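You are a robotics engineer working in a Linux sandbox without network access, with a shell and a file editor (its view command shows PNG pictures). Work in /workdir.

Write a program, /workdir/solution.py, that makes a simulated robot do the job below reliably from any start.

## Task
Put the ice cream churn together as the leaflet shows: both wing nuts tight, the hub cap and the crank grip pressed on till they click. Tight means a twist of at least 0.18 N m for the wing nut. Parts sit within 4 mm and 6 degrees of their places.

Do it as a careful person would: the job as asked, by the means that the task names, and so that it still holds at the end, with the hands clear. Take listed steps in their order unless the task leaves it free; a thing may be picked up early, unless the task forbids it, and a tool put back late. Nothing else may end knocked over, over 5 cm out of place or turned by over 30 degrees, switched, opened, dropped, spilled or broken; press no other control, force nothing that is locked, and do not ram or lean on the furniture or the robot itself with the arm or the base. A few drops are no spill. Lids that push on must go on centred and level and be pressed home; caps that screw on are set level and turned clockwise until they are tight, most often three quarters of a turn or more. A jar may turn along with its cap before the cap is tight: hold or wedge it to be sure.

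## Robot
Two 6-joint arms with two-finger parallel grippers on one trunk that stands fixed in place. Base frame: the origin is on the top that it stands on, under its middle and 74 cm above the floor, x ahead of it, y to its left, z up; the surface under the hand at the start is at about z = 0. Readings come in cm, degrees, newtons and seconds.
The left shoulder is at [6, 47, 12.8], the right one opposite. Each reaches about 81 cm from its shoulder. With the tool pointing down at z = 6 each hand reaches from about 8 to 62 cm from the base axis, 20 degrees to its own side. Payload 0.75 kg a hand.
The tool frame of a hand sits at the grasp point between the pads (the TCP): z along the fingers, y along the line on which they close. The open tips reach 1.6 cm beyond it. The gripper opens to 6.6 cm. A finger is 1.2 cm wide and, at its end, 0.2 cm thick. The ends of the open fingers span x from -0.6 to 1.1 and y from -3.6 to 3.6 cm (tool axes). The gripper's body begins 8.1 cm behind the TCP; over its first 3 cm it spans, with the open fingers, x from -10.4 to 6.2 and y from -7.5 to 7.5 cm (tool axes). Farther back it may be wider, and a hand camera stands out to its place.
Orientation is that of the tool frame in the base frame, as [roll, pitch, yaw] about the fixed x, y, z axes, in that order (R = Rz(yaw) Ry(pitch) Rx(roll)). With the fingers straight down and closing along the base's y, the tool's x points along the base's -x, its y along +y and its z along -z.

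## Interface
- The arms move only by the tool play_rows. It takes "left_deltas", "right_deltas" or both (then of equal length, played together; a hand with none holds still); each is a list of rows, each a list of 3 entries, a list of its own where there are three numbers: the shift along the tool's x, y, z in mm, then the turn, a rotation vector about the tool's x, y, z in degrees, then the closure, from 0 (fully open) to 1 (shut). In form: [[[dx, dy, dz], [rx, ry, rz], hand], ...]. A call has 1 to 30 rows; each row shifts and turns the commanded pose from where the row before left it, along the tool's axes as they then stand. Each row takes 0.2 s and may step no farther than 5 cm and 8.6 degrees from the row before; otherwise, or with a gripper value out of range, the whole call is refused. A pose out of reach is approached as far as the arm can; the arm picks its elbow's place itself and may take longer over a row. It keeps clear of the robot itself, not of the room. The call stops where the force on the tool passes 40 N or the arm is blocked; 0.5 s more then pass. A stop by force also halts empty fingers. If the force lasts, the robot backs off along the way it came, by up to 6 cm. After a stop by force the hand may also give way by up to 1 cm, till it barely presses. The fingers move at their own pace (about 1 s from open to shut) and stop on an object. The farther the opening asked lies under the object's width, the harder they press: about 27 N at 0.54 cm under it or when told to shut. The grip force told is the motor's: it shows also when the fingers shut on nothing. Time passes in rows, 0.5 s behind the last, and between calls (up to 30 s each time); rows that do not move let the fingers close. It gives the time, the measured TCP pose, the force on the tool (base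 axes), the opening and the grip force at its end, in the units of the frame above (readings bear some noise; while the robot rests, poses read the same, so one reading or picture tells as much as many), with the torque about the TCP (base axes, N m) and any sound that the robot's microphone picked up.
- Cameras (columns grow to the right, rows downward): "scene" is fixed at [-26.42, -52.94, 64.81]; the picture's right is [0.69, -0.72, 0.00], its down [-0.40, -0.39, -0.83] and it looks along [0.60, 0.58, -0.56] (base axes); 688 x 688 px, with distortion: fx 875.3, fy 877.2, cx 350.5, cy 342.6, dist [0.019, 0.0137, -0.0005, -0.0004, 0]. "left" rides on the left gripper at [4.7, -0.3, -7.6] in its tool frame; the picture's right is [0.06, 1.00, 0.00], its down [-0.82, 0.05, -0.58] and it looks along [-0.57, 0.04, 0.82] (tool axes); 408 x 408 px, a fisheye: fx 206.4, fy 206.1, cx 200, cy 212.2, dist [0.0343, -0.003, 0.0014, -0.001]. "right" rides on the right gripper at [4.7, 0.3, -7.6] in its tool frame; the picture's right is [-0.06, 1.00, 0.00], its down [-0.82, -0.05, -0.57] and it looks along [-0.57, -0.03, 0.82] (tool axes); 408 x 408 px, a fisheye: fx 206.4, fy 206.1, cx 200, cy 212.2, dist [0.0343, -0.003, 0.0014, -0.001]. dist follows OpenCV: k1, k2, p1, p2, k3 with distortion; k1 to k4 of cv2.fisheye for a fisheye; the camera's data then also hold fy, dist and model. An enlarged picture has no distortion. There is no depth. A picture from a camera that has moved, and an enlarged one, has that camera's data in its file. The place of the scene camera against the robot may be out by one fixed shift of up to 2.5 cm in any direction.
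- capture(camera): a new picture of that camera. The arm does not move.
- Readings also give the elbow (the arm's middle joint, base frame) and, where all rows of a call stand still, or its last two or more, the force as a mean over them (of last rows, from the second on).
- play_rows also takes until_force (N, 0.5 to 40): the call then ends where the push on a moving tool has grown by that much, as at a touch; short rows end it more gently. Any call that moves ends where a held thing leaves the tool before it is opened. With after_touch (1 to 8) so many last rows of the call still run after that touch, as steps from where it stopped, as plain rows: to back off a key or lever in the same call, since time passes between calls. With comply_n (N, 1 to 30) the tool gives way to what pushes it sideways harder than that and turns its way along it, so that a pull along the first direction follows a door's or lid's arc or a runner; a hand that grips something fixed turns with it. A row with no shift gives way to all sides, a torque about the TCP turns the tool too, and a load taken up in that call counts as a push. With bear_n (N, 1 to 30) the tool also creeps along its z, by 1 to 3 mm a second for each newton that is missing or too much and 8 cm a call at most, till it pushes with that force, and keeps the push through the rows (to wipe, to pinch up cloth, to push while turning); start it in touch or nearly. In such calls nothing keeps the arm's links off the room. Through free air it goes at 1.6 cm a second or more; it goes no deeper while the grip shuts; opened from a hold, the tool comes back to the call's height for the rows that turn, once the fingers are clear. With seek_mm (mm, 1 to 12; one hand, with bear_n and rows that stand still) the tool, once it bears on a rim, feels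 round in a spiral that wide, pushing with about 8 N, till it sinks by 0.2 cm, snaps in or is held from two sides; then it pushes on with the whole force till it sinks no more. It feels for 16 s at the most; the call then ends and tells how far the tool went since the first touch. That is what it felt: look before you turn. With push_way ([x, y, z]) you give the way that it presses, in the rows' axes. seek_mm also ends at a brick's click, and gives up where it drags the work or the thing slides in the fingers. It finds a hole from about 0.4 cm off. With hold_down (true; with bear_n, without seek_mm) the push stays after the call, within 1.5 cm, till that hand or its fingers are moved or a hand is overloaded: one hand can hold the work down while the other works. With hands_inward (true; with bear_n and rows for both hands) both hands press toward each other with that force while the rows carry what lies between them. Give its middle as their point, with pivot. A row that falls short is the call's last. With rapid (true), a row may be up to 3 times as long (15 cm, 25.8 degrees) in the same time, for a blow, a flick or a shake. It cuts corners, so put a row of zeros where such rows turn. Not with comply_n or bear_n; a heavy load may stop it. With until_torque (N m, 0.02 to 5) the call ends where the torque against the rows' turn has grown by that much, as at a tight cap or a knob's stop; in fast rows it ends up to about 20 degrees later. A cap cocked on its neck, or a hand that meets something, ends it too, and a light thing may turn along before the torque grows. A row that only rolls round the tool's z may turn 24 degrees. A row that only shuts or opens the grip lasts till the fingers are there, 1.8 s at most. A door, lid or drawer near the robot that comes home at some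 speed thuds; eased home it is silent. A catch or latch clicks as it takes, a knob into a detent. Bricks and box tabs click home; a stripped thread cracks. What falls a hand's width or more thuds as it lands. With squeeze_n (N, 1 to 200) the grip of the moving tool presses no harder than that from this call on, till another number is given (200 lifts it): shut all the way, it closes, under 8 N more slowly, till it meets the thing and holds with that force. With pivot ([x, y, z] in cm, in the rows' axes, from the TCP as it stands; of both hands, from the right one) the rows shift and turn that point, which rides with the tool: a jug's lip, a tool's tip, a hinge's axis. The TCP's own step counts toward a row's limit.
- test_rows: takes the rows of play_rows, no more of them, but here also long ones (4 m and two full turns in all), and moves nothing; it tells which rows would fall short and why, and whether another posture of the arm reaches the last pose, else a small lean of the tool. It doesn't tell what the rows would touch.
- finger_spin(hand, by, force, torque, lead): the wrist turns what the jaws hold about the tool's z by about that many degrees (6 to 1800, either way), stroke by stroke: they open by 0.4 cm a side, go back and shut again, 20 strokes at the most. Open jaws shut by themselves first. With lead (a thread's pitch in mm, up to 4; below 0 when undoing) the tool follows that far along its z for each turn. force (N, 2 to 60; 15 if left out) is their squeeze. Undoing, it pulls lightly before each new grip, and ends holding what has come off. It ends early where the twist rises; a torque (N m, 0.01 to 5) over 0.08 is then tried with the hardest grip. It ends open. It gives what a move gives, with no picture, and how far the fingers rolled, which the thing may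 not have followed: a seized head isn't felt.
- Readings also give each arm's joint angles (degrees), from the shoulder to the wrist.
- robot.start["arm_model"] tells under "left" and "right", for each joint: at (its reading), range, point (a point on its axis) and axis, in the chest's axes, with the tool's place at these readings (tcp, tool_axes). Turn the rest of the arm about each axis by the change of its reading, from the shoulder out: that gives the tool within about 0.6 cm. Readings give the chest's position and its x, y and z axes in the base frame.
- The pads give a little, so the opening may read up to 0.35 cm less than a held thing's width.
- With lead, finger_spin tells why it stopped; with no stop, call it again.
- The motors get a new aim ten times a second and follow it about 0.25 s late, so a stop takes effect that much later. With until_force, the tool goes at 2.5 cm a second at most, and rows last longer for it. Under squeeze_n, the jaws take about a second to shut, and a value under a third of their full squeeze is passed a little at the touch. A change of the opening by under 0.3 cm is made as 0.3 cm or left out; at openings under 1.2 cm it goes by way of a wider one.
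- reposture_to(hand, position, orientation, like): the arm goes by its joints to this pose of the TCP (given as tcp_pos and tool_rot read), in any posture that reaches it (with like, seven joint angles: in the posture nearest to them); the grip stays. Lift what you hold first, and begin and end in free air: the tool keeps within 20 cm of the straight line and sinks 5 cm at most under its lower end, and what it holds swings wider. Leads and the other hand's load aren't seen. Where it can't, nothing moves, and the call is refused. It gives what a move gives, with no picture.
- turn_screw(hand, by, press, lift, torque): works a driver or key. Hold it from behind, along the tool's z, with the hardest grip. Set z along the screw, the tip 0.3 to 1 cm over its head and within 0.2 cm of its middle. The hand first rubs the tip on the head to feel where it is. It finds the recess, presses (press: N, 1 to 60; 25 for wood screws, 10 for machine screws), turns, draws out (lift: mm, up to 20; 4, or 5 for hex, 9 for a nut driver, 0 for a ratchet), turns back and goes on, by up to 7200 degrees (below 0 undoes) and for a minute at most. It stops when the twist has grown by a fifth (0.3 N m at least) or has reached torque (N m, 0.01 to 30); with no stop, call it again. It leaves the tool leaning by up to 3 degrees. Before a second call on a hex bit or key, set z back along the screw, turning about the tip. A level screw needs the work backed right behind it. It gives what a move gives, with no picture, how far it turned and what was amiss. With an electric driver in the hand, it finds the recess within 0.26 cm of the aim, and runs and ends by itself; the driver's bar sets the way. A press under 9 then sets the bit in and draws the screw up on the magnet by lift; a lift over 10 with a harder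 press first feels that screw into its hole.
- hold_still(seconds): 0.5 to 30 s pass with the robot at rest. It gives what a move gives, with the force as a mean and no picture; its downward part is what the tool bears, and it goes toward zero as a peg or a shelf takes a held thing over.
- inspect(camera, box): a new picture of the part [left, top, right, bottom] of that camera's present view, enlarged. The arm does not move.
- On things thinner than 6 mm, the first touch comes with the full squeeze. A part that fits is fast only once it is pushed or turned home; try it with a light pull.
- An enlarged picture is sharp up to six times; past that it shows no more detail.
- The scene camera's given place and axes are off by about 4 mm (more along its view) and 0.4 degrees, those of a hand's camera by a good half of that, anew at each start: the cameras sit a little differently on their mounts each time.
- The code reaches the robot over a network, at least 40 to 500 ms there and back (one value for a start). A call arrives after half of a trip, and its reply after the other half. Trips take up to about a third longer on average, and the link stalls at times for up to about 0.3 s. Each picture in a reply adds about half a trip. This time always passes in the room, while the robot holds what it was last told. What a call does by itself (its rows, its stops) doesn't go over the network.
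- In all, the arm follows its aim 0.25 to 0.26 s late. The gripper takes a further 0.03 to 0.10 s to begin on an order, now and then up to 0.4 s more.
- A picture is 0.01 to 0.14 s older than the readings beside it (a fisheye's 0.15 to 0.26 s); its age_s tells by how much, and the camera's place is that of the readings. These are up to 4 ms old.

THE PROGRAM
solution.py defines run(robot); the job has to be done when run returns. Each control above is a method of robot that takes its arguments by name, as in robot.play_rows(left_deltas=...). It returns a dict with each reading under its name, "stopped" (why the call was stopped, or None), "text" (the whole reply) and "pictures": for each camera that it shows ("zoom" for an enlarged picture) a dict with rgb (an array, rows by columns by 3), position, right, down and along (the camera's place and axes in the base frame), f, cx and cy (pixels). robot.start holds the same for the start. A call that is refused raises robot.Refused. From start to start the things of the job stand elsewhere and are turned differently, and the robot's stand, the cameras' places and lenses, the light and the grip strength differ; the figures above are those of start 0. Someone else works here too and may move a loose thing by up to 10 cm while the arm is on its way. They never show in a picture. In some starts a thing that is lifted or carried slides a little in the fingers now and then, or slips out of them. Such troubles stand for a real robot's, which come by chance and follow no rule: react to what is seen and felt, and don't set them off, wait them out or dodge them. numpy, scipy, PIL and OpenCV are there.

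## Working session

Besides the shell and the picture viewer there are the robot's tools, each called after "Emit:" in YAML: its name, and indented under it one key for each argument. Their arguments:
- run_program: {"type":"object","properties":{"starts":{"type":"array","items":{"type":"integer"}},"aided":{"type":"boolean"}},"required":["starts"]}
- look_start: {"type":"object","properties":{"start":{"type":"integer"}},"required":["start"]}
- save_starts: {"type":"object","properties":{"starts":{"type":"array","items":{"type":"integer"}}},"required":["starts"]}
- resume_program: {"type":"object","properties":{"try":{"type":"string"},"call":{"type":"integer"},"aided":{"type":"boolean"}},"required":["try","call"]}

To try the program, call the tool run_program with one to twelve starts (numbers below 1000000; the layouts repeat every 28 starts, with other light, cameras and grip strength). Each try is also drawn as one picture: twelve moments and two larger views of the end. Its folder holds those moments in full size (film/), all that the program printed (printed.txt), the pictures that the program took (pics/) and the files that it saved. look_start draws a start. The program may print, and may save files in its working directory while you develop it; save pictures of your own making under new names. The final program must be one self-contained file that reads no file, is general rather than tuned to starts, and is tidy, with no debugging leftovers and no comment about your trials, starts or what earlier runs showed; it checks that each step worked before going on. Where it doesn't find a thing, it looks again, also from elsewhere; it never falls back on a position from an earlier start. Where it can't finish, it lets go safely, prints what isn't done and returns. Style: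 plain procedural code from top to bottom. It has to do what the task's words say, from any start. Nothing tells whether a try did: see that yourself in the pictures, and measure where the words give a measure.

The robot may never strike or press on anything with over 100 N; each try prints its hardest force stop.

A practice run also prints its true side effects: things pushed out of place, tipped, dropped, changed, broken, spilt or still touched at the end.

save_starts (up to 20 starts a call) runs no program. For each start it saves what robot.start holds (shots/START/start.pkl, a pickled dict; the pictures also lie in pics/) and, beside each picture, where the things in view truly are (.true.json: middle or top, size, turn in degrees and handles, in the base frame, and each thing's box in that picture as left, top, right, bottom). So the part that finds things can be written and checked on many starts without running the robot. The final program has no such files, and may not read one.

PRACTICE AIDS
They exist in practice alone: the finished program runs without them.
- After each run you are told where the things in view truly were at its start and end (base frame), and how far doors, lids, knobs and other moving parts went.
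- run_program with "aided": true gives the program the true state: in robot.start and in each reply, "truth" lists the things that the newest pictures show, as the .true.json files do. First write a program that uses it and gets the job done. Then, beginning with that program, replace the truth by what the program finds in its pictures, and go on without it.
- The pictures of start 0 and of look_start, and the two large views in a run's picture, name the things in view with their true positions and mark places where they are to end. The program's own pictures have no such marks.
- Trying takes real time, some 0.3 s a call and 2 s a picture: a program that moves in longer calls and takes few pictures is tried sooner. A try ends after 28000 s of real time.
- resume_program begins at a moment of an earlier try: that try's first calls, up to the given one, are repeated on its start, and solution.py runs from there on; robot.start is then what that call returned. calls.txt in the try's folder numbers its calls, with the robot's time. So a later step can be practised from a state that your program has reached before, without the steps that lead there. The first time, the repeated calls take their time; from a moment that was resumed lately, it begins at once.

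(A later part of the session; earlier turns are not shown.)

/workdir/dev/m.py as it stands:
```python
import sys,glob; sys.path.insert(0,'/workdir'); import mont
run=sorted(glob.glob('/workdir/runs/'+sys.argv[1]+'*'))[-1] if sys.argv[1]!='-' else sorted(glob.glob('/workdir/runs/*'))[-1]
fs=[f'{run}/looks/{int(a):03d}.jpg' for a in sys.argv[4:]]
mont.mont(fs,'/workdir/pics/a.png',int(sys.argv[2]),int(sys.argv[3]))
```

Emit:
run_program:
  starts: [0,1,4,9,16]
  aided: true

```text
start 0: the program ran to its end; ended at 1020 s after 844 calls; force stops 0; side effects: none; picture: runs/029_start0/film.png
truly, at the start (base frame, cm): churn tub middle [18.2, 3.6, 8.8], turned -101.0 degrees; freezer can middle [18.9, 22.7, 5.8], turned 106.0 degrees; dasher middle [21.3, 32.6, 9.0], turned 75.0 degrees; can lid middle [32.7, 47.0, 1.2], turned 127.0 degrees; churn bridge middle [30.9, -17.5, 0.6], turned -90.0 degrees; brass bush middle [42.4, -5.4, 1.1], turned 62.0 degrees; churn crank middle [34.3, 7.0, 1.4], turned -81.0 degrees; wing nut middle [10.4, -13.3, 0.8], turned 101.0 degrees; wing nut middle [29.9, -31.1, 0.8], turned -150.0 degrees; hub cap middle [46.0, -20.8, 0.9], turned 79.0 degrees; crank grip middle [30.8, -3.4, 1.2], turned 109.0 degrees; dasher block middle [36.8, 29.5, 1.2], turned -90.0 degrees; ice cream churn leaflet middle [56.8, 7.0, 13.3], turned -93.0 degrees; pump collar middle [32.8, -49.0, 1.7], turned -90.0 degrees
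truly, at the end (base frame, cm): churn tub middle [18.2, 3.6, 8.8], turned -101.0 degrees; freezer can middle [18.2, 3.5, 7.6], turned 97.0 degrees; dasher middle [18.1, 3.5, 11.2], turned 81.0 degrees; can lid middle [18.1, 3.5, 14.1], turned 55.0 degrees; churn bridge middle [18.2, 3.5, 16.2], turned -101.0 degrees; brass bush middle [18.2, 3.5, 16.8], turned 88.0 degrees; churn crank middle [34.3, 7.0, 1.4], turned -81.0 degrees; wing nut middle [21.0, -8.8, 0.7], turned -160.0 degrees; hub cap middle [46.0, -20.8, 0.9], turned 79.0 degrees; crank grip middle [30.8, -3.4, 1.2], turned 109.0 degrees; pump stand middle [27.3, -75.0, 1.5], turned -90.0 degrees; dosing cup middle [23.3, -56.0, 2.6], turned -90.0 degrees; square pump jar middle [34.8, -58.0, 5.3], turned -84.0 degrees; pump barrel middle [34.8, -89.0, 6.1], turned -90.0 degrees; pump collar middle [32.8, -49.0, 1.7], turned -90.0 degrees; drying block middle [34.8, -96.0, 1.7], turned -90.0 degrees
Setback with the first nut: stopped in row 10 (right hand): the held thing left the tool; the commanded pose is now the measured one.
Setback with the first nut: the first nut is nowhere to be seen.
Setback with the first nut: the first nut is nowhere to be seen.
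Setback with the first nut: the first nut is nowhere to be seen.
Setback with the first nut: the first nut is nowhere to be seen.
Setback with the first nut: the first nut is nowhere to be seen.
Not done: first nut, second nut, crank, cap, grip.

start 1: the program ran to its end; ended at 807 s after 593 calls; force stops 0; side effects: none; picture: runs/029_start1/film.png
truly, at the start (base frame, cm): churn tub middle [30.8, 10.3, 8.8], turned -105.0 degrees; freezer can middle [19.1, 55.0, 5.8], turned 12.0 degrees; dasher middle [30.8, 26.4, 9.0], turned -61.0 degrees; can lid middle [16.5, 33.5, 1.2], turned 77.0 degrees; churn bridge middle [44.0, 11.4, 0.6], turned -86.0 degrees; brass bush middle [47.5, 7.9, 1.1], turned 93.0 degrees; churn crank middle [37.6, -8.3, 1.4], turned 114.0 degrees; wing nut middle [14.2, 13.7, 0.8], turned -101.0 degrees; wing nut middle [38.2, -24.8, 0.8], turned -106.0 degrees; hub cap middle [16.8, 8.1, 0.9], turned -15.0 degrees; crank grip middle [13.3, 2.5, 1.2], turned 110.0 degrees; dasher block middle [41.8, 39.5, 1.2], turned -90.0 degrees; pump collar middle [37.8, -39.0, 1.7], turned -90.0 degrees; ice cream churn leaflet middle [61.3, 14.9, 13.3], turned -87.0 degrees; dosing cup middle [28.3, -46.0, 2.6], turned -90.0 degrees; square pump jar middle [39.8, -48.0, 5.3], turned -84.0 degrees
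truly, at the end (base frame, cm): churn tub middle [30.9, 10.3, 8.8], turned -105.0 degrees; freezer can middle [30.9, 10.2, 7.6], turned -71.0 degrees; dasher middle [31.0, 10.2, 11.2], turned -104.0 degrees; can lid middle [31.0, 10.2, 14.1], turned 77.0 degrees; churn bridge middle [30.9, 10.2, 16.2], turned -105.0 degrees; brass bush middle [30.9, 10.2, 16.8], turned 85.0 degrees; churn crank middle [37.6, -8.3, 1.4], turned 114.0 degrees; wing nut middle [32.9, 18.2, 17.8], turned -83.0 degrees; wing nut middle [28.8, 2.3, 18.4], turned 160.0 degrees; hub cap middle [16.8, 8.1, 0.9], turned -15.0 degrees; crank grip middle [13.3, 2.5, 1.2], turned 110.0 degrees; pump stand middle [32.3, -65.0, 1.5], turned -90.0 degrees; pump barrel middle [39.8, -79.0, 6.1], turned -90.0 degrees; dosing cup middle [28.3, -46.0, 2.6], turned -90.0 degrees; drying block middle [39.8, -86.0, 1.7], turned -90.0 degrees
Setback with the second nut: the second nut is not on its stud.
Setback with the second nut: the second nut is not on its stud.
Setback with the second nut: the second nut is not on its stud.
Setback with the second nut: the second nut is not on its stud.
Setback with the second nut: the second nut is not on its stud.
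Setback with the second nut: the second nut is not on its stud.
Not done: second nut, crank, cap, grip.

start 4: the program ran to its end; ended at 674 s after 459 calls; force stops 0; side effects: none; picture: runs/029_start4/film.png
truly, at the start (base frame, cm): churn tub middle [29.3, 5.2, 8.8], turned -98.0 degrees; freezer can middle [48.0, 43.6, 5.8], turned 25.0 degrees; dasher middle [47.7, 14.9, 9.0], turned -156.0 degrees; can lid middle [29.8, 25.1, 1.2], turned -176.0 degrees; churn bridge middle [42.7, -20.4, 0.6], turned -112.0 degrees; brass bush middle [21.3, 29.8, 1.1], turned 39.0 degrees; churn crank middle [16.2, -2.1, 1.4], turned -9.0 degrees; wing nut middle [48.2, -1.0, 0.8], turned -59.0 degrees; wing nut middle [16.5, 3.2, 0.8], turned 9.0 degrees; hub cap middle [21.2, -28.4, 0.9], turned -144.0 degrees; crank grip middle [30.9, -22.3, 1.2], turned -7.0 degrees; dasher block middle [41.8, 29.5, 1.2], turned -90.0 degrees; ice cream churn leaflet middle [62.7, 5.0, 13.3], turned -90.0 degrees; pump collar middle [37.8, -49.0, 1.7], turned -90.0 degrees
truly, at the end (base frame, cm): churn tub middle [29.3, 5.2, 8.8], turned -98.0 degrees; freezer can middle [29.3, 5.3, 7.6], turned -38.0 degrees; dasher middle [29.2, 5.2, 11.2], turned 172.0 degrees; can lid middle [29.3, 5.2, 13.9], turned 164.0 degrees; churn bridge middle [29.3, 5.3, 16.2], turned -98.0 degrees; brass bush middle [29.2, 5.3, 16.8], turned 20.0 degrees; churn crank middle [16.2, -2.1, 1.4], turned -9.0 degrees; wing nut middle [48.2, -1.0, 0.8], turned -59.0 degrees; wing nut middle [30.4, 13.3, 17.9], turned 172.0 degrees; hub cap middle [21.2, -28.4, 0.9], turned -144.0 degrees; crank grip middle [31.0, -22.0, 1.2], turned 65.0 degrees; pump stand middle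 [32.3, -75.0, 1.5], turned -90.0 degrees; dosing cup middle [28.3, -56.0, 2.6], turned -90.0 degrees; square pump jar middle [39.8, -58.0, 5.3], turned -84.0 degrees; pump collar middle [37.8, -49.0, 1.7], turned -90.0 degrees
Setback with the first nut: the first nut is not on its stud.
Setback with the first nut: the first nut is not on its stud.
Setback with the first nut: the first nut is not on its stud.
Setback with the first nut: the first nut is not on its stud.
Setback with the first nut: the first nut is not on its stud.
Setback with the first nut: the first nut is not on its stud.
Not done: first nut, second nut, crank, cap, grip.

start 9: the program ran to its end; ended at 688 s after 449 calls; force stops 0; side effects: none; picture: runs/029_start9/film.png
truly, at the start (base frame, cm): churn tub middle [16.5, 2.6, 8.8], turned 97.0 degrees; freezer can middle [33.3, 6.9, 5.8], turned 8.0 degrees; dasher middle [29.1, 14.8, 9.0], turned 10.0 degrees; can lid middle [16.6, 25.6, 1.2], turned 65.0 degrees; churn bridge middle [43.7, -24.7, 0.6], turned 107.0 degrees; brass bush middle [14.4, 17.0, 1.1], turned -81.0 degrees; churn crank middle [14.2, -33.9, 1.4], turned 145.0 degrees; wing nut middle [28.0, 22.4, 0.8], turned -69.0 degrees; wing nut middle [26.2, -14.2, 0.8], turned 0.0 degrees; hub cap middle [6.6, -13.1, 0.9], turned 166.0 degrees; crank grip middle [34.2, -2.6, 1.2], turned -20.0 degrees; pump collar middle [32.8, -49.0, 1.7], turned -90.0 degrees; ice cream churn leaflet middle [56.3, 9.3, 13.3], turned -90.0 degrees; dasher block middle [36.8, 29.5, 1.2], turned -90.0 degrees; square pump jar middle [34.8, -58.0, 5.3], turned -84.0 degrees; dosing cup middle [23.3, -56.0, 2.6], turned -90.0 degrees
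truly, at the end (base frame, cm): churn tub middle [17.5, 2.2, 8.8], turned 107.0 degrees; freezer can middle [17.6, 2.1, 7.6], turned -22.0 degrees; dasher middle [17.6, 2.1, 11.2], turned 18.0 degrees; can lid middle [17.6, 2.1, 13.9], turned 69.0 degrees; churn bridge middle [17.5, 2.1, 16.2], turned 107.0 degrees; brass bush middle [17.6, 2.1, 16.8], turned -61.0 degrees; churn crank middle [14.2, -33.9, 1.4], turned 145.0 degrees; wing nut middle [28.0, 22.4, 0.8], turned -69.0 degrees; wing nut middle [20.0, -5.6, 18.0], turned -74.0 degrees; hub cap middle [6.6, -13.1, 0.9], turned 166.0 degrees; crank grip middle [34.2, -2.6, 1.2], turned -20.0 degrees; pump stand middle [27.3, -75.0, 1.5], turned -90.0 degrees; dosing cup middle [23.3, -56.0, 2.6], turned -90.0 degrees; square pump jar middle [34.8, -58.0, 5.3], turned -84.0 degrees; pump barrel middle [34.8, -89.0, 6.1], turned -90.0 degrees; pump collar middle [32.8, -49.0, 1.7], turned -90.0 degrees
Setback with the first nut: the first nut is not on its stud.
Setback with the first nut: the first nut is not on its stud.
Setback with the first nut: the first nut is not on its stud.
Setback with the first nut: the first nut is not on its stud.
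Setback with the first nut: the first nut is not on its stud.
Setback with the first nut: the first nut is not on its stud.
Not done: first nut, second nut, crank, cap, grip.

start 16: the program ran to its end; ended at 668 s after 518 calls; force stops 0; side effects: none; picture: runs/029_start16/film.png
truly, at the start (base frame, cm): churn tub middle [24.5, 6.7, 8.8], turned -1.0 degrees; freezer can middle [29.6, 20.7, 5.8], turned 97.0 degrees; dasher middle [38.3, 10.1, 9.0], turned -74.0 degrees; can lid middle [25.6, 31.8, 1.2], turned 107.0 degrees; churn bridge middle [44.0, -30.6, 0.6], turned -49.0 degrees; brass bush middle [45.3, 8.5, 1.1], turned 12.0 degrees; churn crank middle [32.8, -10.6, 1.4], turned -35.0 degrees; wing nut middle [24.8, -14.9, 0.8], turned -124.0 degrees; wing nut middle [49.5, 3.4, 0.8], turned 70.0 degrees; hub cap middle [19.4, -34.2, 0.9], turned -36.0 degrees; crank grip middle [46.2, -15.0, 1.2], turned 13.0 degrees; dasher block middle [41.8, 29.5, 1.2], turned -90.0 degrees; ice cream churn leaflet middle [62.7, 5.0, 13.3], turned -90.0 degrees; pump collar middle [37.8, -49.0, 1.7], turned -90.0 degrees; dosing cup middle [28.3, -56.0, 2.6], turned -90.0 degrees
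truly, at the end (base frame, cm): churn tub middle [24.0, 6.7, 8.8], turned -1.0 degrees; freezer can middle [23.9, 6.7, 7.6], turned 73.0 degrees; dasher middle [23.9, 6.8, 11.2], turned -93.0 degrees; can lid middle [23.8, 6.7, 13.9], turned 82.0 degrees; churn bridge middle [24.0, 6.7, 16.2], turned -1.0 degrees; brass bush middle [24.0, 6.8, 16.8], turned 31.0 degrees; churn crank middle [32.8, -10.6, 1.4], turned -35.0 degrees; wing nut middle [19.4, -6.3, 0.7], turned -153.0 degrees; wing nut middle [49.5, 3.4, 0.8], turned 70.0 degrees; hub cap middle [19.4, -34.2, 0.9], turned -36.0 degrees; crank grip middle [46.2, -15.0, 1.2], turned 13.0 degrees; pump stand middle [32.3, -75.0, 1.5], turned -90.0 degrees; dosing cup middle [28.3, -56.0, 2.6], turned -90.0 degrees; square pump jar middle [39.8, -58.0, 5.3], turned -84.0 degrees; pump collar middle [37.8, -49.0, 1.7], turned -90.0 degrees
Setback with the bridge: the bridge does not go in.
Setback with the first nut: the first nut is not on its stud.
Setback with the first nut: the first nut is not on its stud.
Setback with the first nut: the first nut is not on its stud.
Setback with the first nut: the first nut is not on its stud.
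Setback with the first nut: the first nut is not on its stud.
Setback with the first nut: the first nut is not on its stud.
Not done: first nut, second nut, crank, cap, grip.
```

```bash
cd /workdir; for s in 4 9 16; do echo "=== $s"; awk '/plan first nut/{f=1} f' runs/029_start$s/log.txt | grep -v "^\[[0-9]*\]    sink" | cut -c1-170 | head -75 | tail -n +1 | awk '/stopped at/{f=1} f' | head -42; done
```

```text
=== 4
[297]   stopped at 0.1255500974827911
[297]    truth first nut [30.5, 13.3, 18.4] yaw 158.0 tilt 0 | belief-truth [-0.12  0.06  0.1 ] yaw -23 tilt 0.4
[303]   pic 97 right camera f206 tub 0.81 bridge 0.76 dasher 0.68 bush 0.74 first nut 0.70
[303]   pic 98 right camera f744 bridge 0.80 first nut 0.65
[303]   pic 99 scene f4551 tub 0.65 bridge 0.74 first nut 0.74
[303] == checkpoint first nut on sim 419 s, real 487 s
[303] stance left (np.float64(-8.62865504769848), 0) -80.0
[311]   pic 100 left camera f206 tub 0.72 bridge 0.68 bush 0.78 first nut 0.72
[311]   pic 101 left camera f571 tub 0.65 bridge 0.78 first nut 0.70
[311]   pic 102 scene f4551 tub 0.66 bridge 0.74 first nut 0.76 bush 0.83
[311]   nut z 17.401950610508976
[311]    truth first nut [30.5, 13.3, 18.4] yaw 157.0 tilt 0 | belief-truth [-0.14  0.02  0.02] yaw -22 tilt 0.3
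[320]   pic 103 left camera f206 tub 0.76 bridge 0.84 dasher 0.68 bush 0.78 first nut 0.67
[320]   pic 104 left camera f597 bridge 0.85 first nut 0.69
[320]   pic 105 scene f4551 tub 0.66 bridge 0.80 bush 0.83
[320]   nut z 17.377901098592275
[320]    truth first nut [30.5, 13.3, 18.4] yaw 75.0 tilt 0 | belief-truth [-0.12  0.01 -0.  ] yaw -105 tilt 0.5
[342]   pic 106 left camera f206 tub 0.79 bridge 0.83 dasher 0.76 bush 0.74 first nut 0.65
[342]   pic 107 left camera f574 bridge 0.85 first nut 0.64
[342]   pic 108 scene f4551 tub 0.65 bridge 0.81 bush 0.83
[342]   nut z 17.234238097565026
[342]    truth first nut [30.5, 13.3, 18.2] yaw -59.0 tilt 0 | belief-truth [-0.11  0.    0.06] yaw 121 tilt 0.3
[364]   pic 109 left camera f206 tub 0.77 bridge 0.84 dasher 0.73 bush 0.78 first nut 0.68
[364]   pic 110 left camera f605 bridge 0.84 first nut 0.66
[364]   pic 111 scene f4551 tub 0.65 bridge 0.81 bush 0.84
[364]   nut z 17.140338352388667
[364]    truth first nut [30.5, 13.3, 18.1] yaw -106.0 tilt 0 | belief-truth [-0.13  0.    0.06] yaw 74 tilt 0.5
[386]   pic 112 left camera f206 tub 0.78 bridge 0.83 dasher 0.77 bush 0.75 first nut 0.67
[386]   pic 113 left camera f578 bridge 0.81 first nut 0.65
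[386]   pic 114 scene f4551 tub 0.67 bridge 0.83 bush 0.84
[386]   nut z 17.018541209764773
[386]    truth first nut [30.4, 13.3, 18.0] yaw 120.0 tilt 0 | belief-truth [-0.05  0.02  0.04] yaw -60 tilt 0.6
[410]   pic 115 left camera f206 tub 0.80 bridge 0.81 dasher 0.76 bush 0.72 first nut 0.36
[410]   pic 116 left camera f554 bridge 0.75 first nut 0.36
[410]   pic 117 scene f4551 tub 0.66 bridge 0.83 bush 0.83
Setback with the first nut: the first nut is not on its stud.
[413] stance left (np.float64(-53.66705039640647), 0) -140.0
[419]   pic 118 left camera f206 tub 0.78 bridge 0.81 dasher 0.78 bush 0.74 first nut 0.34
[419]   pic 119 left camera f571 bridge 0.74 first nut 0.33
[419]   pic 120 scene f4551 tub 0.66 bridge 0.79 bush 0.82
Setback with the first nut: the first nut is not on its stud.
[422] stance left (np.float64(-8.621922053466491), 0) -80.0
=== 9
[309]   stopped at 0.04832801437798728
[309]    truth first nut [17.4, -5.5, 18.4] yaw 111.0 tilt 0 | belief-truth [ 0.02 -0.02 -0.02] yaw 112 tilt 0.9
[315]   pic 110 right camera f206 tub 0.70 bridge 0.76 dasher 0.72 bush 0.81 first nut 0.68
[315]   pic 111 right camera f792 tub 0.62 bridge 0.73 first nut 0.70
[315]   pic 112 scene f3517 tub 0.65 bridge 0.82 dasher 0.76 bush 0.80 first nut 0.79
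[315] == checkpoint first nut on sim 467 s, real 528 s
[315] stance right (np.float64(74.879901726153), 0) -110.0
[321]   pic 113 right camera f206 tub 0.72 bridge 0.77 dasher 0.71 bush 0.74 first nut 0.69
[321]   pic 114 right camera f570 tub 0.72 bridge 0.72 first nut 0.69
[321]   pic 115 scene f3517 tub 0.64 bridge 0.78 dasher 0.78 bush 0.79
[321]   nut z 17.416848791659667
[321]    truth first nut [17.4, -5.5, 18.4] yaw 111.0 tilt 0 | belief-truth [ 0.04 -0.07 -0.  ] yaw 112 tilt 0.2
[330]   pic 116 right camera f206 tub 0.71 bridge 0.76 dasher 0.71 bush 0.79 first nut 0.68
[330]   pic 117 right camera f615 tub 0.66 bridge 0.78 first nut 0.71
[330]   pic 118 scene f3517 tub 0.63 bridge 0.79 dasher 0.76 first nut 0.74 bush 0.78
[330]   nut z 17.36736640580062
[330]    truth first nut [17.4, -5.5, 18.3] yaw 10.0 tilt 0 | belief-truth [ 0.06 -0.06  0.05] yaw 10 tilt 0.2
[353]   pic 119 right camera f206 tub 0.75 bridge 0.77 dasher 0.71 bush 0.78 first nut 0.73
[353]   pic 120 right camera f558 tub 0.65 bridge 0.78 first nut 0.71
[353]   pic 121 scene f3517 tub 0.59 bridge 0.80 dasher 0.75 first nut 0.62 bush 0.78
[353]   nut z 17.218073105599945
[353]    truth first nut [17.6, -5.5, 18.2] yaw -131.0 tilt 0 | belief-truth [-0.07 -0.06  0.  ] yaw -131 tilt 0.4
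[376]   pic 122 right camera f206 tub 0.72 bridge 0.75 dasher 0.73 bush 0.79 first nut 0.66
[376]   pic 123 right camera f611 tub 0.65 bridge 0.79 first nut 0.74
[376]   pic 124 scene f3525 tub 0.58 bridge 0.79 dasher 0.77 first nut 0.71 bush 0.79
[376]   nut z 17.11085318662594
[376]    truth first nut [17.6, -5.5, 18.1] yaw -171.0 tilt 0 | belief-truth [-0.09 -0.06 -0.01] yaw -171 tilt 0.3
[398]   pic 125 right camera f206 tub 0.54 bridge 0.30 dasher 0.30 bush 0.39 first nut 0.15
[398]   pic 126 right camera f550 tub 0.15 bridge 0.14 first nut 0.11
[398]   pic 127 scene f3525 tub 0.30 bridge 0.14 dasher 0.30 bush 0.30 first nut 0.10
Setback with the first nut: the first nut is not on its stud.
[401] stance right (np.float64(74.70942448128531), 0) -110.0
[407]   pic 128 right camera f206 tub 0.51 bridge 0.42 dasher 0.42 bush 0.66 first nut 0.21
[407]   pic 129 right camera f576 tub 0.19 bridge 0.70 first nut 0.45
[407]   pic 130 scene f3525 tub 0.44 bridge 0.82 dasher 0.72 bush 0.80
Setback with the first nut: the first nut is not on its stud.
[410] stance right (np.float64(72.49423816098309), 0) -110.0
[416]   pic 131 right camera f206 tub 0.66 bridge 0.71 dasher 0.68 bush 0.79 first nut 0.31
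[416]   pic 132 right camera f583 tub 0.53 bridge 0.69 first nut 0.14
[416]   pic 133 scene f3517 tub 0.40 bridge 0.82 dasher 0.77 bush 0.79 first nut 0.34
Setback with the first nut: the first nut is not on its stud.
[419] stance right (np.float64(72.3094743824023), 0) -110.0
=== 16
[415]   stopped at 0.276939095650122
[415]    truth first nut [16.3, 6.8, 18.4] yaw -166.0 tilt 0 | belief-truth [-0.11  0.07  0.21] yaw -165 tilt 0.5
[421]   pic 142 right camera f206 tub 0.69 bridge 0.73 first nut 0.66
[421]   pic 143 right camera f588 tub 0.71 bridge 0.83 first nut 0.73
[421]   pic 144 scene f4981 tub 0.61 bridge 0.74 first nut 0.72 bush 0.85
[425]   pic 145 right camera f206 tub 0.77 bridge 0.76 first nut 0.69
[425]   pic 146 right camera f590 tub 0.70 bridge 0.81 first nut 0.71
[425]   pic 147 scene f4970 tub 0.61 bridge 0.74 first nut 0.73 bush 0.84
[428]    lined [ 0.07 -0.05 -0.01]
[432]    lined [0.1  0.09 0.22]
[436]    lined [-0.01 -0.    0.04]
[438]   stopped at 0.19996821240613805
[438]    truth first nut [16.2, 6.5, 18.4] yaw -164.0 tilt 0 | belief-truth [-0.12  0.03  0.13] yaw -164 tilt 0.4
[444]   pic 148 right camera f206 tub 0.66 bridge 0.44 first nut 0.67
[444]   pic 149 right camera f590 tub 0.61 bridge 0.84 first nut 0.68
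[444]   pic 150 scene f4970 tub 0.47 bridge 0.54 first nut 0.24 bush 0.10
[450]   pic 151 right camera f206 tub 0.72 bridge 0.60 first nut 0.66
[450]   pic 152 right camera f600 tub 0.56 bridge 0.30 first nut 0.70
[450]   pic 153 scene f4970 tub 0.37 bridge 0.50 first nut 0.33 bush 0.19
[453]    lined [-0.06  0.22  0.36]
[457]    lined [-0.04 -0.01 -0.12]
[459]   stopped at 0.01879586099450209
[459]    truth first nut [16.7, 6.8, 18.6] yaw -166.0 tilt 2 | belief-truth [-0.98  0.08 -0.25] yaw -166 tilt 0.4
[461] play_rows stopped: None ['heard: thud'] {}
[465]   pic 154 right camera f206 tub 0.73 bridge 0.66 dasher 0.60 first nut 0.23
[465]   pic 155 right camera f778 bridge 0.30 first nut 0.17
[465]   pic 156 scene f4970 tub 0.58 bridge 0.74 bush 0.85 first nut 0.15
[465] == checkpoint first nut on sim 593 s, real 681 s
[465] stance left (np.float64(-32.235073391458556), 0) -80.0
[474]   pic 157 left camera f206 tub 0.71 bridge 0.74 dasher 0.74 bush 0.77 first nut 0.18
[474]   pic 158 left camera f568 tub 0.69 bridge 0.71 first nut 0.14
[474]   pic 159 scene f4974 tub 0.58 bridge 0.80
Setback with the first nut: the first nut is not on its stud.
[476] stance left (np.float64(-32.229934691134304), 0) -80.0
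[482]   pic 160 left camera f206 tub 0.71 bridge 0.73 dasher 0.72 bush 0.76 first nut 0.22
[482]   pic 161 left camera f561 tub 0.69 bridge 0.71 first nut 0.15
[482]   pic 162 scene f4974 tub 0.55 bridge 0.85
Setback with the first nut: the first nut is not on its stud.
[484] stance left (np.float64(-32.21843746142977), 0) -80.0
[490]   pic 163 left camera f206 tub 0.71 bridge 0.73 dasher 0.71 bush 0.78 first nut 0.25
[490]   pic 164 left camera f553 tub 0.70 bridge 0.71 first nut 0.11
[490]   pic 165 scene f4974 tub 0.57 bridge 0.85
```

```bash
cd /workdir; awk '/plan first nut/{f=1} f' runs/029_start0/log.txt | cut -c1-150 | head -60 | grep -v "   pic [0-9]*$"; echo; grep -n "missing\|truth.*nut" runs/029_start0/log.txt | head -5; echo === 1;  awk '/plan first nut/{f=1} f' runs/029_start1/log.txt | grep -v "sink\|  pic" | cut -c1-150 | head -60
```

```text
[300] plan first nut right tilt 90 [ 21.32 -24.68   0.78]
[306]   pic 106 right camera f206 first nut 0.70
[306]   pic 107 right camera f724 first nut 0.60
[306]   pic 108 scene f5242 first nut 0.71
[310]   pic 109 right camera f206 first nut 0.69
[310]   pic 110 right camera f612 first nut 0.60
[321]   pic 111 right camera f206 first nut 0.65
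[321]   pic 112 right camera f491 first nut 0.70
[321]   pic 113 scene f5129 first nut 0.75
[326]   pic 114 right camera f206 first nut 0.62
[326]   pic 115 right camera f468 first nut 0.66
[326]   pic 116 scene f5260 first nut 0.75
[328]    sink 0.00 [ 0.01 -0.16 -0.03] [0.22, 0.15, 7.13]
[329]    sink -0.25 [ 0.03 -0.14  0.22] [-2.82, -4.57, 13.36]
[335]   pic 117 right camera f206 first nut 0.72
[335]   pic 118 right camera f705 first nut 0.66
[335]   pic 119 scene f5264 first nut 0.72
[335] plan first nut right tilt 52 None
[341]   pic 120 right camera f206 first nut 0.64
[341]   pic 121 right camera f728 first nut 0.73
[341]   pic 122 scene f5242 first nut 0.73
[345]   pic 123 right camera f206 first nut 0.68
[345]   pic 124 right camera f624 first nut 0.72
[354]   pic 125 right camera f206 first nut 0.76
[354]   pic 126 right camera f506 first nut 0.76
[354]   pic 127 scene f5242 first nut 0.75
[355] play_rows stopped: stopped in row 10 (right hand): the held thing left the tool; the commanded pose is now the measured one ['heard: thud', 'sto
Setback with the first nut: stopped in row 10 (right hand): the held thing left the tool; the commanded pose is now the measured one.
[359]   pic 128 scene f875 tub 0.75 bridge 0.81 block 0.77 crank 0.79
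[360]   recognise scene [21.6 -8.8  0.5] first nut 0.00
[361]   recognise scene [24.  64.8  0.5] first nut 0.00
[362]   recognise scene [23.6 69.6  0.5] first nut 0.00
[363]   recognise scene [26.8 71.6  0.5] first nut 0.00
[366]   pic 133 right camera f206 bridge 0.69 tub 0.75 block 0.79 crank 0.65
[367]   recognise right camera [21.2 -8.8  0.5] first nut 0.00
[368]   recognise right camera [68.  44.4  0.5] first nut 0.00
[371]   pic 136 right camera f206 tub 0.72 bridge 0.70
[372]   recognise right camera [21.6 -8.8  0.5] first nut 0.00
[373]   recognise right camera [ 34.  -47.6   0.5] first nut 0.00
[374]   recognise right camera [ 34.4 -51.2   0.5] first nut 0.00
[375]   recognise right camera [ 24.4 -53.6   0.5] first nut 0.00
[376]   recognise right camera [ 33.2 -55.2   0.5] first nut 0.00
[377]   recognise right camera [ 26.8 -56.4   0.5] first nut 0.00
[378]   recognise right camera [ 49.2 -54.    0.5] first nut 0.00
[379]   recognise right camera [ 51.2 -59.2   0.5] first nut 0.00
[380]   recognise right camera [ 53.6 -62.    0.5] first nut 0.00

59:[42] missing []
68:[42]    truth first nut [10.4, -13.3, 0.8] yaw 101.0 tilt 90 | belief-truth [ 0.39  0.04 -0.02] yaw 101 tilt 89.9
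69:[42]    truth second nut [29.9, -31.1, 0.8] yaw -150.0 tilt 90 | belief-truth [ 0.66  0.28 -0.02] yaw -149 tilt 90.3
=== 1
[314] plan first nut left tilt -45 None
[340]    lined [-0.09 -0.14  0.16]
[344]    lined [-0.03 -0.14  0.02]
[348]    lined [-0.   -0.08 -0.01]
[349]   stopped at 0.12418273318344297
[349]    truth first nut [33.0, 18.1, 18.5] yaw -15.0 tilt 1 | belief-truth [ 0.09  0.04 -0.01] yaw -15 tilt 0.3
[355] == checkpoint first nut on sim 470 s, real 543 s
[355] stance left (np.float64(-1.3972520202956957), 0) -80.0
[361]   nut z 17.382870837174302
[361]    truth first nut [33.0, 18.2, 18.4] yaw -15.0 tilt 0 | belief-truth [-0.09 -0.06 -0.  ] yaw -15 tilt 0.6
[371]   nut z 17.36898664672514
[371]    truth first nut [33.0, 18.2, 18.4] yaw -96.0 tilt 0 | belief-truth [-0.42  0.01 -0.02] yaw -95 tilt 0.4
[393]   nut z 17.23171963716198
[393]    truth first nut [33.0, 18.2, 18.2] yaw 94.0 tilt 0 | belief-truth [-0.47  0.12  0.05] yaw 95 tilt 0.2
[416]   nut z 17.16327027900298
[416]    truth first nut [32.9, 18.2, 18.1] yaw 83.0 tilt 0 | belief-truth [-0.36  0.15  0.08] yaw 84 tilt 0.2
[438]   nut z 17.00272338779078
[438]    truth first nut [32.9, 18.2, 18.0] yaw -91.0 tilt 0 | belief-truth [-0.45  0.12  0.02] yaw -90 tilt 0.2
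[453]   nut z 16.912466629226646
[453]    truth first nut [32.9, 18.2, 17.9] yaw -97.0 tilt 0 | belief-truth [-0.47  0.12  0.03] yaw -96 tilt 0.2
[463]   nut z 16.854746678127544
[463]    truth first nut [32.9, 18.2, 17.8] yaw 83.0 tilt 0 | belief-truth [-0.55  0.13  0.07] yaw 85 tilt 0.4
[466]     more -54.12757832116373 -0.030255558123261566
[467]     more -36.46436337126085 0.03005081635204632
[468]     more -18.67211921995339 0.030433108578979958
[469]     more -1.063866545155765 0.06018073464330152
[470]     more 14.560794587422382 0.04013879829377811
[471]     more 31.484407163949946 0.010109361335109264
[472]     more 48.99618158678618 0.030117643857372662
[473]     more 66.80909782533189 0.009708554743710634
[474]     more 84.49970248569329 0.04051849114396207
[475]     more 101.69116872128564 8.243753577578252e-06
[476]     more 118.56449760543174 0.13002301977077915
[477]     more 128.55262719467248 0.21993101180315403
[478]     more 132.6500653978653 0.24880183249035231
[479]     more 134.64808965825242 0.32915946924237793
[481] == checkpoint first nut done sim 659 s, real 708 s
[481]    truth first nut [32.9, 18.2, 17.8] yaw -83.0 tilt 0 | belief-truth [-0.55  0.13  0.02] yaw -94 tilt 0.4
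[481] plan second nut right tilt -45 None
[517]    lined [-0.04  0.11 -0.09]
[521]    lined [ 0.04  0.04 -0.1 ]
[522]   stopped at 0.10506211964937939
[522]    truth second nut [28.8, 2.3, 18.4] yaw -149.0 tilt 0 | belief-truth [0.08 0.03 0.04] yaw -149 tilt 0.5
[528] == checkpoint second nut on sim 714 s, real 757 s
[528] stance left (np.float64(-62.18383358355946), 0) -110.0
[537]   nut z 17.407327701788915
[537]    truth second nut [28.8, 2.3, 18.4] yaw -149.0 tilt 0 | belief-truth [ 0.  0. -0.] yaw -150 tilt 0.6
Setback with the second nut: the second nut is not on its stud.
[549] stance left (np.float64(-62.29696385289008), 0) -140.0
Setback with the second nut: the second nut is not on its stud.
[558] stance left (np.float64(-62.141801889198526), 0) -140.0
Setback with the second nut: the second nut is not on its stud.
[566] stance left (np.float64(-17.158726671348802), 0) -80.0
Setback with the second nut: the second nut is not on its stud.
[574] stance left (np.float64(-17.16153522599111), 0) -80.0
Setback with the second nut: the second nut is not on its stud.
[583] stance left (np.float64(-17.15861917502147), 0) -80.0
Setback with the second nut: the second nut is not on its stud.
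Not done: second nut, crank, cap, grip.
[593] == checkpoint end sim 807 s, real 829 s
```

```bash
cd /workdir; sed -n '312,345p' runs/029_start4/calls.txt | cut -c1-200; python dev/m.py 029_start4 4 380 101 104 107 110 113 116 115 117
```

```text
312 443.1 s play_rows
313 444.4 s play_rows
314 448.2 s play_rows
315 449.9 s play_rows
316 451.4 s play_rows
317 454.1 s play_rows
318 454.2 s capture
319 454.4 s inspect
320 454.7 s inspect
321 456.7 s play_rows
322 458.0 s play_rows
323 459.2 s play_rows
324 462.1 s play_rows
325 463.4 s play_rows
326 464.8 s play_rows
327 467.5 s play_rows
328 468.8 s play_rows
329 470.0 s play_rows
330 472.9 s play_rows
331 474.2 s play_rows
332 475.6 s play_rows
333 478.3 s play_rows
334 479.6 s play_rows
335 480.9 s play_rows
336 483.7 s play_rows
337 485.0 s play_rows
338 486.5 s play_rows
339 489.2 s play_rows
340 489.3 s capture
341 489.6 s inspect
342 489.8 s inspect
343 497.3 s play_rows
344 498.4 s play_rows
345 499.6 s play_rows
```

View /workdir/pics/a.png

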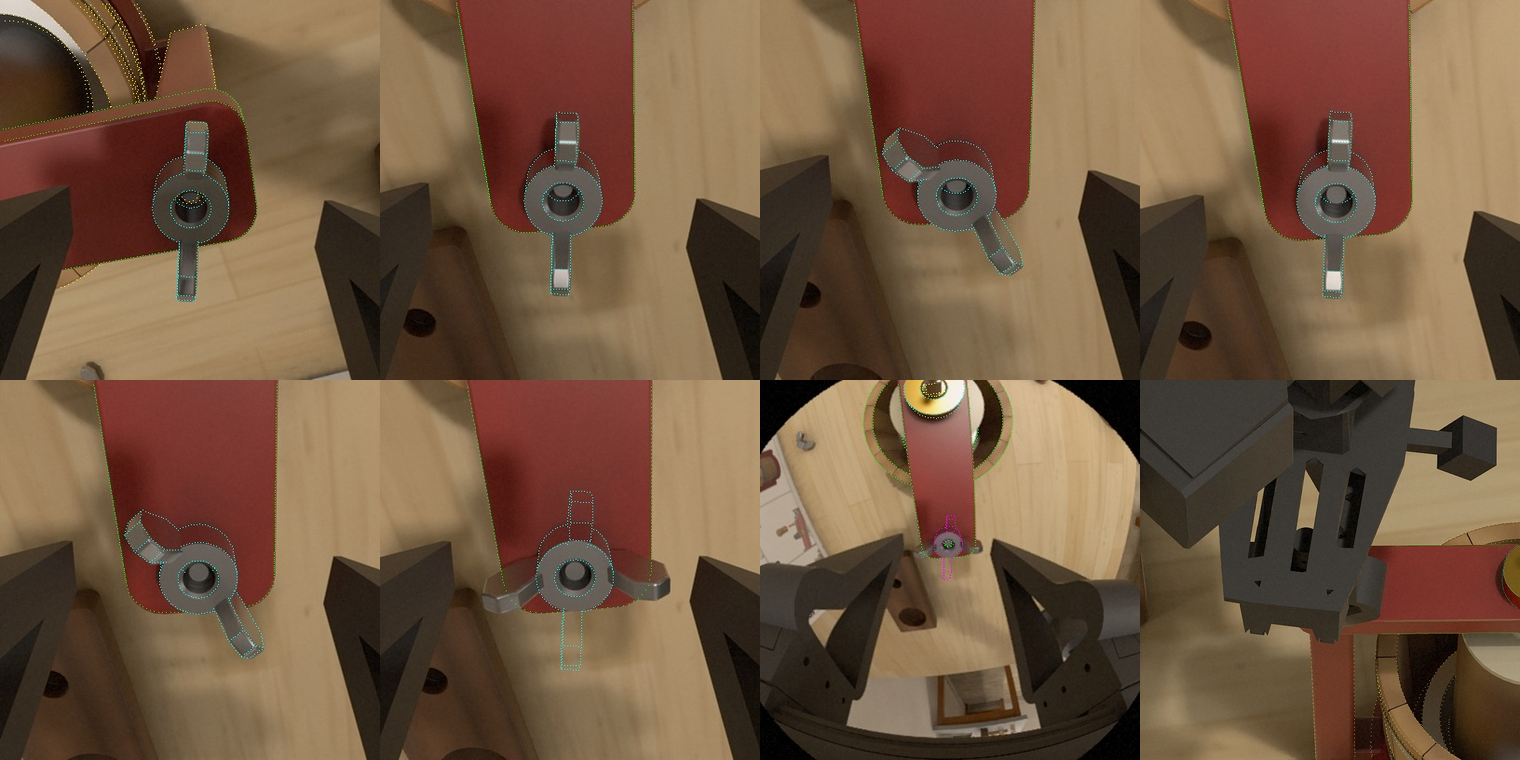

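```bash
cd /workdir; python dev/m.py 029_start0 4 380 129 134 137 126; grep -n "true\|tilt" runs/029_start0/log.txt | tail -3; ls runs/029_start0/pics | grep -E "^36[07]|^372"; cat runs/029_start0/pics/367_zoom*.json | cut -c1-900
```

```text
258:[300]    truth bush [18.2, 3.5, 16.8] yaw 88.0 tilt 0 | belief-truth [-0.08 -0.02  0.04] yaw 79 tilt 0.6
259:[300] plan first nut right tilt 90 [ 21.32 -24.68   0.78]
276:[335] plan first nut right tilt 52 None
360_zoom.json
360_zoom.pngcat: 'runs/029_start0/pics/367_zoom*.json': No such file or directory
```

View /workdir/pics/a.png

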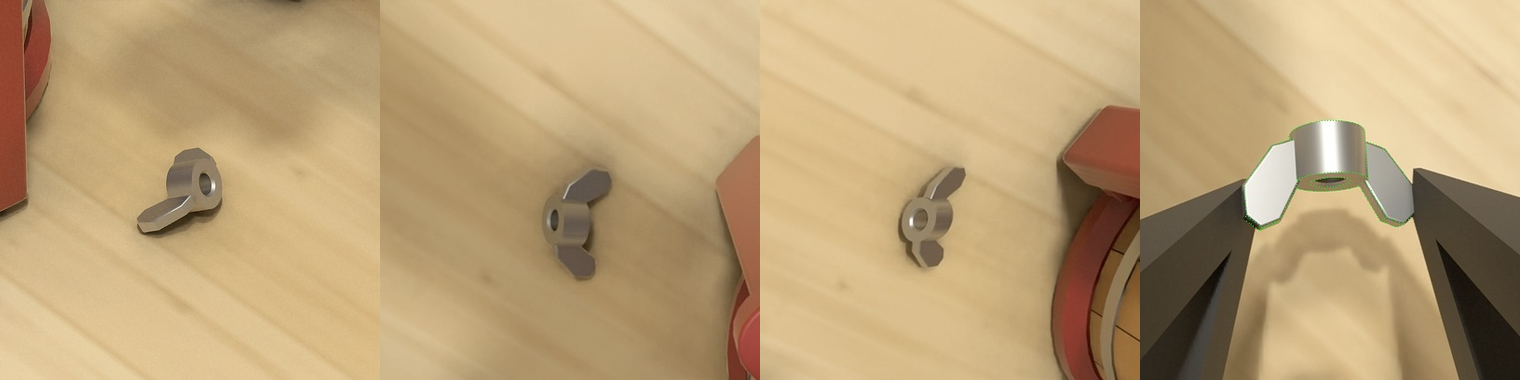

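```bash
cd /workdir; awk '/plan bridge/{f=1} /bridge done/{f=0} f' runs/029_start16/log.txt | grep -v "  pic.*\(left\|right\) camera f206" | cut -c1-140 | grep -v "sink" | head -70; for s in 0 1 4 9; do grep -h "stopped at\|felt\|press\|done\|Setback\|plan " runs/029_start$s/log.txt | awk '/first nut/{exit} 1' | sed 's/^\[[0-9]*\] *//; s/== checkpoint//; s/\([0-9]\.[0-9][0-9]\)[0-9]*/\1/g' | cut -c1-60 | tr '\n' ';'; echo; echo; done
```

```text
[166] plan bridge right tilt 45 None
[175]   pic 59 right camera f724 bridge 0.84
[175]   pic 60 scene f5031 bridge 0.82
[179]   pic 62 right camera f606 bridge 0.84 crank 0.77
[187]   pic 64 right camera f479 bridge 0.82
[187]   pic 65 scene f4984 bridge 0.81
[193]   pic 67 right camera f488 bridge 0.82
[193]   pic 68 scene f4970 
[198]   pic 70 right camera f493 bridge 0.82
[198]   pic 71 scene f4970 
[201]    lined [-0.02  0.04 -0.15]
[205]    felt round 3.434319006236616 -> 2.222858545517613
[207]    felt round 2.0938775017243825 -> 2.0999251704697106
[207]   stopped at 2.0999251704697106
[207]    truth bridge [23.7, 6.7, 18.3] yaw 179.0 tilt 2 | belief-truth [ 0.64  0.09 -0.01] yaw -1 tilt 1.8
[212]   pic 73 right camera f493 bridge 0.83
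[212]   pic 74 scene f4970 
[215]    lined [-0.03 -0.03 -0.01]
[218]    felt round 1.9994140424973903 -> 1.9745645948786343
[218]   stopped at 1.9745645948786343
[218]    truth bridge [23.6, 6.6, 18.2] yaw 180.0 tilt 1 | belief-truth [ 0.58  0.05 -0.04] yaw -0 tilt 2.0
[222]   pic 76 right camera f493 bridge 0.83
[222]   pic 77 scene f4977 
[225]    lined [ 0.03 -0.04 -0.26]
[227]    felt round 2.088145922023868 -> 2.0853166057584307
[227]   stopped at 2.0853166057584307
[227]    truth bridge [23.8, 6.6, 18.3] yaw 179.0 tilt 2 | belief-truth [ 0.6   0.07 -0.03] yaw -1 tilt 2.0
[231]   pic 79 right camera f493 bridge 0.83
[231]   pic 80 scene f5013 bridge 0.83
[235]   pic 82 right camera f493 bridge 0.82
[235]   pic 83 scene f4970 bridge 0.81
[238]    lined [-0.05 -0.06 -0.11]
[240]    felt round 2.1466539465589545 -> 2.124923797255276
[240]   stopped at 2.124923797255276
[240]    truth bridge [23.7, 6.7, 18.2] yaw 180.0 tilt 0 | belief-truth [0.4  0.01 0.11] yaw -0 tilt 1.8
[244]   pic 85 right camera f493 bridge 0.82
[244]   pic 86 scene f4970 bridge 0.81
[247]    lined [-0.    0.01  0.  ]
[249]    felt round 2.2266440603862936 -> 2.1500274156952646
[249]   stopped at 2.1500274156952646
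[249]    truth bridge [23.8, 6.9, 18.2] yaw 180.0 tilt 0 | belief-truth [ 0.24 -0.01  0.14] yaw -0 tilt 1.7
Setback with the bridge: the bridge does not go in.
[254]   pic 88 right camera f488 bridge 0.83
[254]   pic 89 scene f4970 bridge 0.84
[259]   pic 91 right camera f488 bridge 0.83
[259]   pic 92 scene f4984 bridge 0.79
[268]   pic 94 right camera f715 bridge 0.82
[268]   pic 95 scene f4984 bridge 0.70
[269]   pic 96 scene f830 block 0.72 crank 0.78 tub 0.75
[279]   recognise right camera [ 42.12 -28.04   0.38] bridge 0.81
[279]   pic 99
[279] plan bridge right tilt 45 None
[285]   pic 101 right camera f717 bridge 0.83 crank 0.82
[285]   pic 102 scene f4981 bridge 0.82
[289]   pic 104 right camera f614 bridge 0.82 crank 0.76
[297]   pic 106 right camera f477 bridge 0.81
[297]   pic 107 scene f5027 bridge 0.82
[305]   pic 109 right camera f484 bridge 0.83
[305]   pic 110 scene f4970 
[309]   pic 112 right camera f515 bridge 0.82
[309]   pic 113 scene f4970 
[312]    lined [ 0.08  0.04 -0.33]
[321]   stopped at 0.1623461121770322
[321]    truth bridge [24.4, 6.8, 16.2] yaw -1.0 tilt 0 | belief-truth [ 0.09 -0.01  0.15] yaw -0 tilt 0.3
[327]   pic 115 right camera f735 bridge 0.82 dasher 0.75
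[327]   pic 116 scene f4970 tub 0.66 bridge 0.84
[327] == checkpoint bridge on sim 428 s, real 522 s
plan can left tilt 10 None;felt round 6.28 -> 5.60;stopped at 0.16; can done sim 134 s, real 176 s;plan dasher left tilt 10 None;stopped at 0.28; dasher done sim 208 s, real 264 s;plan lid left tilt 0 None;felt round 5.68 -> 5.32;felt round 3.32 -> 3.00;felt round 2.86 -> 2.50;felt round 2.31 -> 1.83;felt round 1.59 -> 1.12;stopped at 0.22; lid done sim 302 s, real 381 s;plan bridge right tilt 10 None;stopped at 0.03; bridge done sim 362 s, real 441 s;plan bush right tilt 20 None;stopped at 0.02;press 8 [-0.01 -0.04 -0.  ] [0.9, 3.54, 9.92];press 13 [-0.02 -0.09  0.01] [0.76, 2.49, 14.87];press 18 [-0.06 -0.27 -0.  ] [2.17, 8.29, 17.29];press 22 [-0.07 -0.27 -0.  ] [0.31, 1.91, 22.9]; bush done sim 419 s, real 499 s;

plan can left tilt 10 None;felt round 5.76 -> 5.23;stopped at 0.11; can done sim 193 s, real 219 s;plan dasher left tilt 10 None;stopped at 0.09; dasher done sim 260 s, real 303 s;plan lid left tilt 0 None;stopped at 0.24; lid done sim 311 s, real 363 s;plan bridge left tilt 45 None;felt round 1.92 -> 0.66;stopped at 0.02; bridge done sim 364 s, real 431 s;plan bush left tilt 10 None;stopped at -0.07;press 8 [-0.01  0.   -0.01] [0.85, -2.31, 9.99];press 13 [-0.02  0.   -0.02] [0.59, -3.16, 13.83];press 18 [-0.05  0.02 -0.14] [1.47, -5.16, 17.82];press 22 [-0.1   0.15 -0.24] [3.42, -8.17, 19.3]; bush done sim 427 s, real 502 s;

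plan can left tilt 10 None;stopped at 0.16; can done sim 95 s, real 128 s;plan dasher left tilt 20 None;stopped at 0.12; dasher done sim 169 s, real 218 s;plan lid left tilt 10 None;stopped at 0.15; lid done sim 225 s, real 290 s;plan bridge right tilt 28 None;stopped at 0.09; bridge done sim 288 s, real 353 s;plan bush left tilt 10 None;stopped at 0.23;press 8 [-0.01  0.03 -0.04] [3.52, -5.94, 9.84];press 13 [-0.04  0.06 -0.21] [1.13, -1.21, 12.85];press 18 [-0.06  0.1  -0.22] [4.62, -7.74, 15.44];press 22 [-0.09  0.11 -0.33] [1.86, -1.07, 19.39]; bush done sim 353 s, real 431 s;

plan can left tilt 10 None;stopped at 0.08; can done sim 133 s, real 172 s;plan dasher left tilt 20 None;stopped at 0.02; dasher done sim 203 s, real 256 s;plan lid left tilt 10 None;stopped at 0.04; lid done sim 265 s, real 329 s;plan bridge right tilt 10 None;stopped at 0.06; bridge done sim 331 s, real 395 s;plan bush left tilt -10 None;stopped at -0.03;press 8 [ 0.    0.01 -0.01] [1.44, -4.51, 11.15];press 13 [ 0.    0.01 -0.02] [0.66, 2.4, 15.01];press 18 [ 0.    0.01 -0.03] [2.64, -3.85, 23.78];press 22 [ 0.01  0.01 -0.03] [3.45, -6.51, 26.22]; bush done sim 407 s, real 480 s;
```

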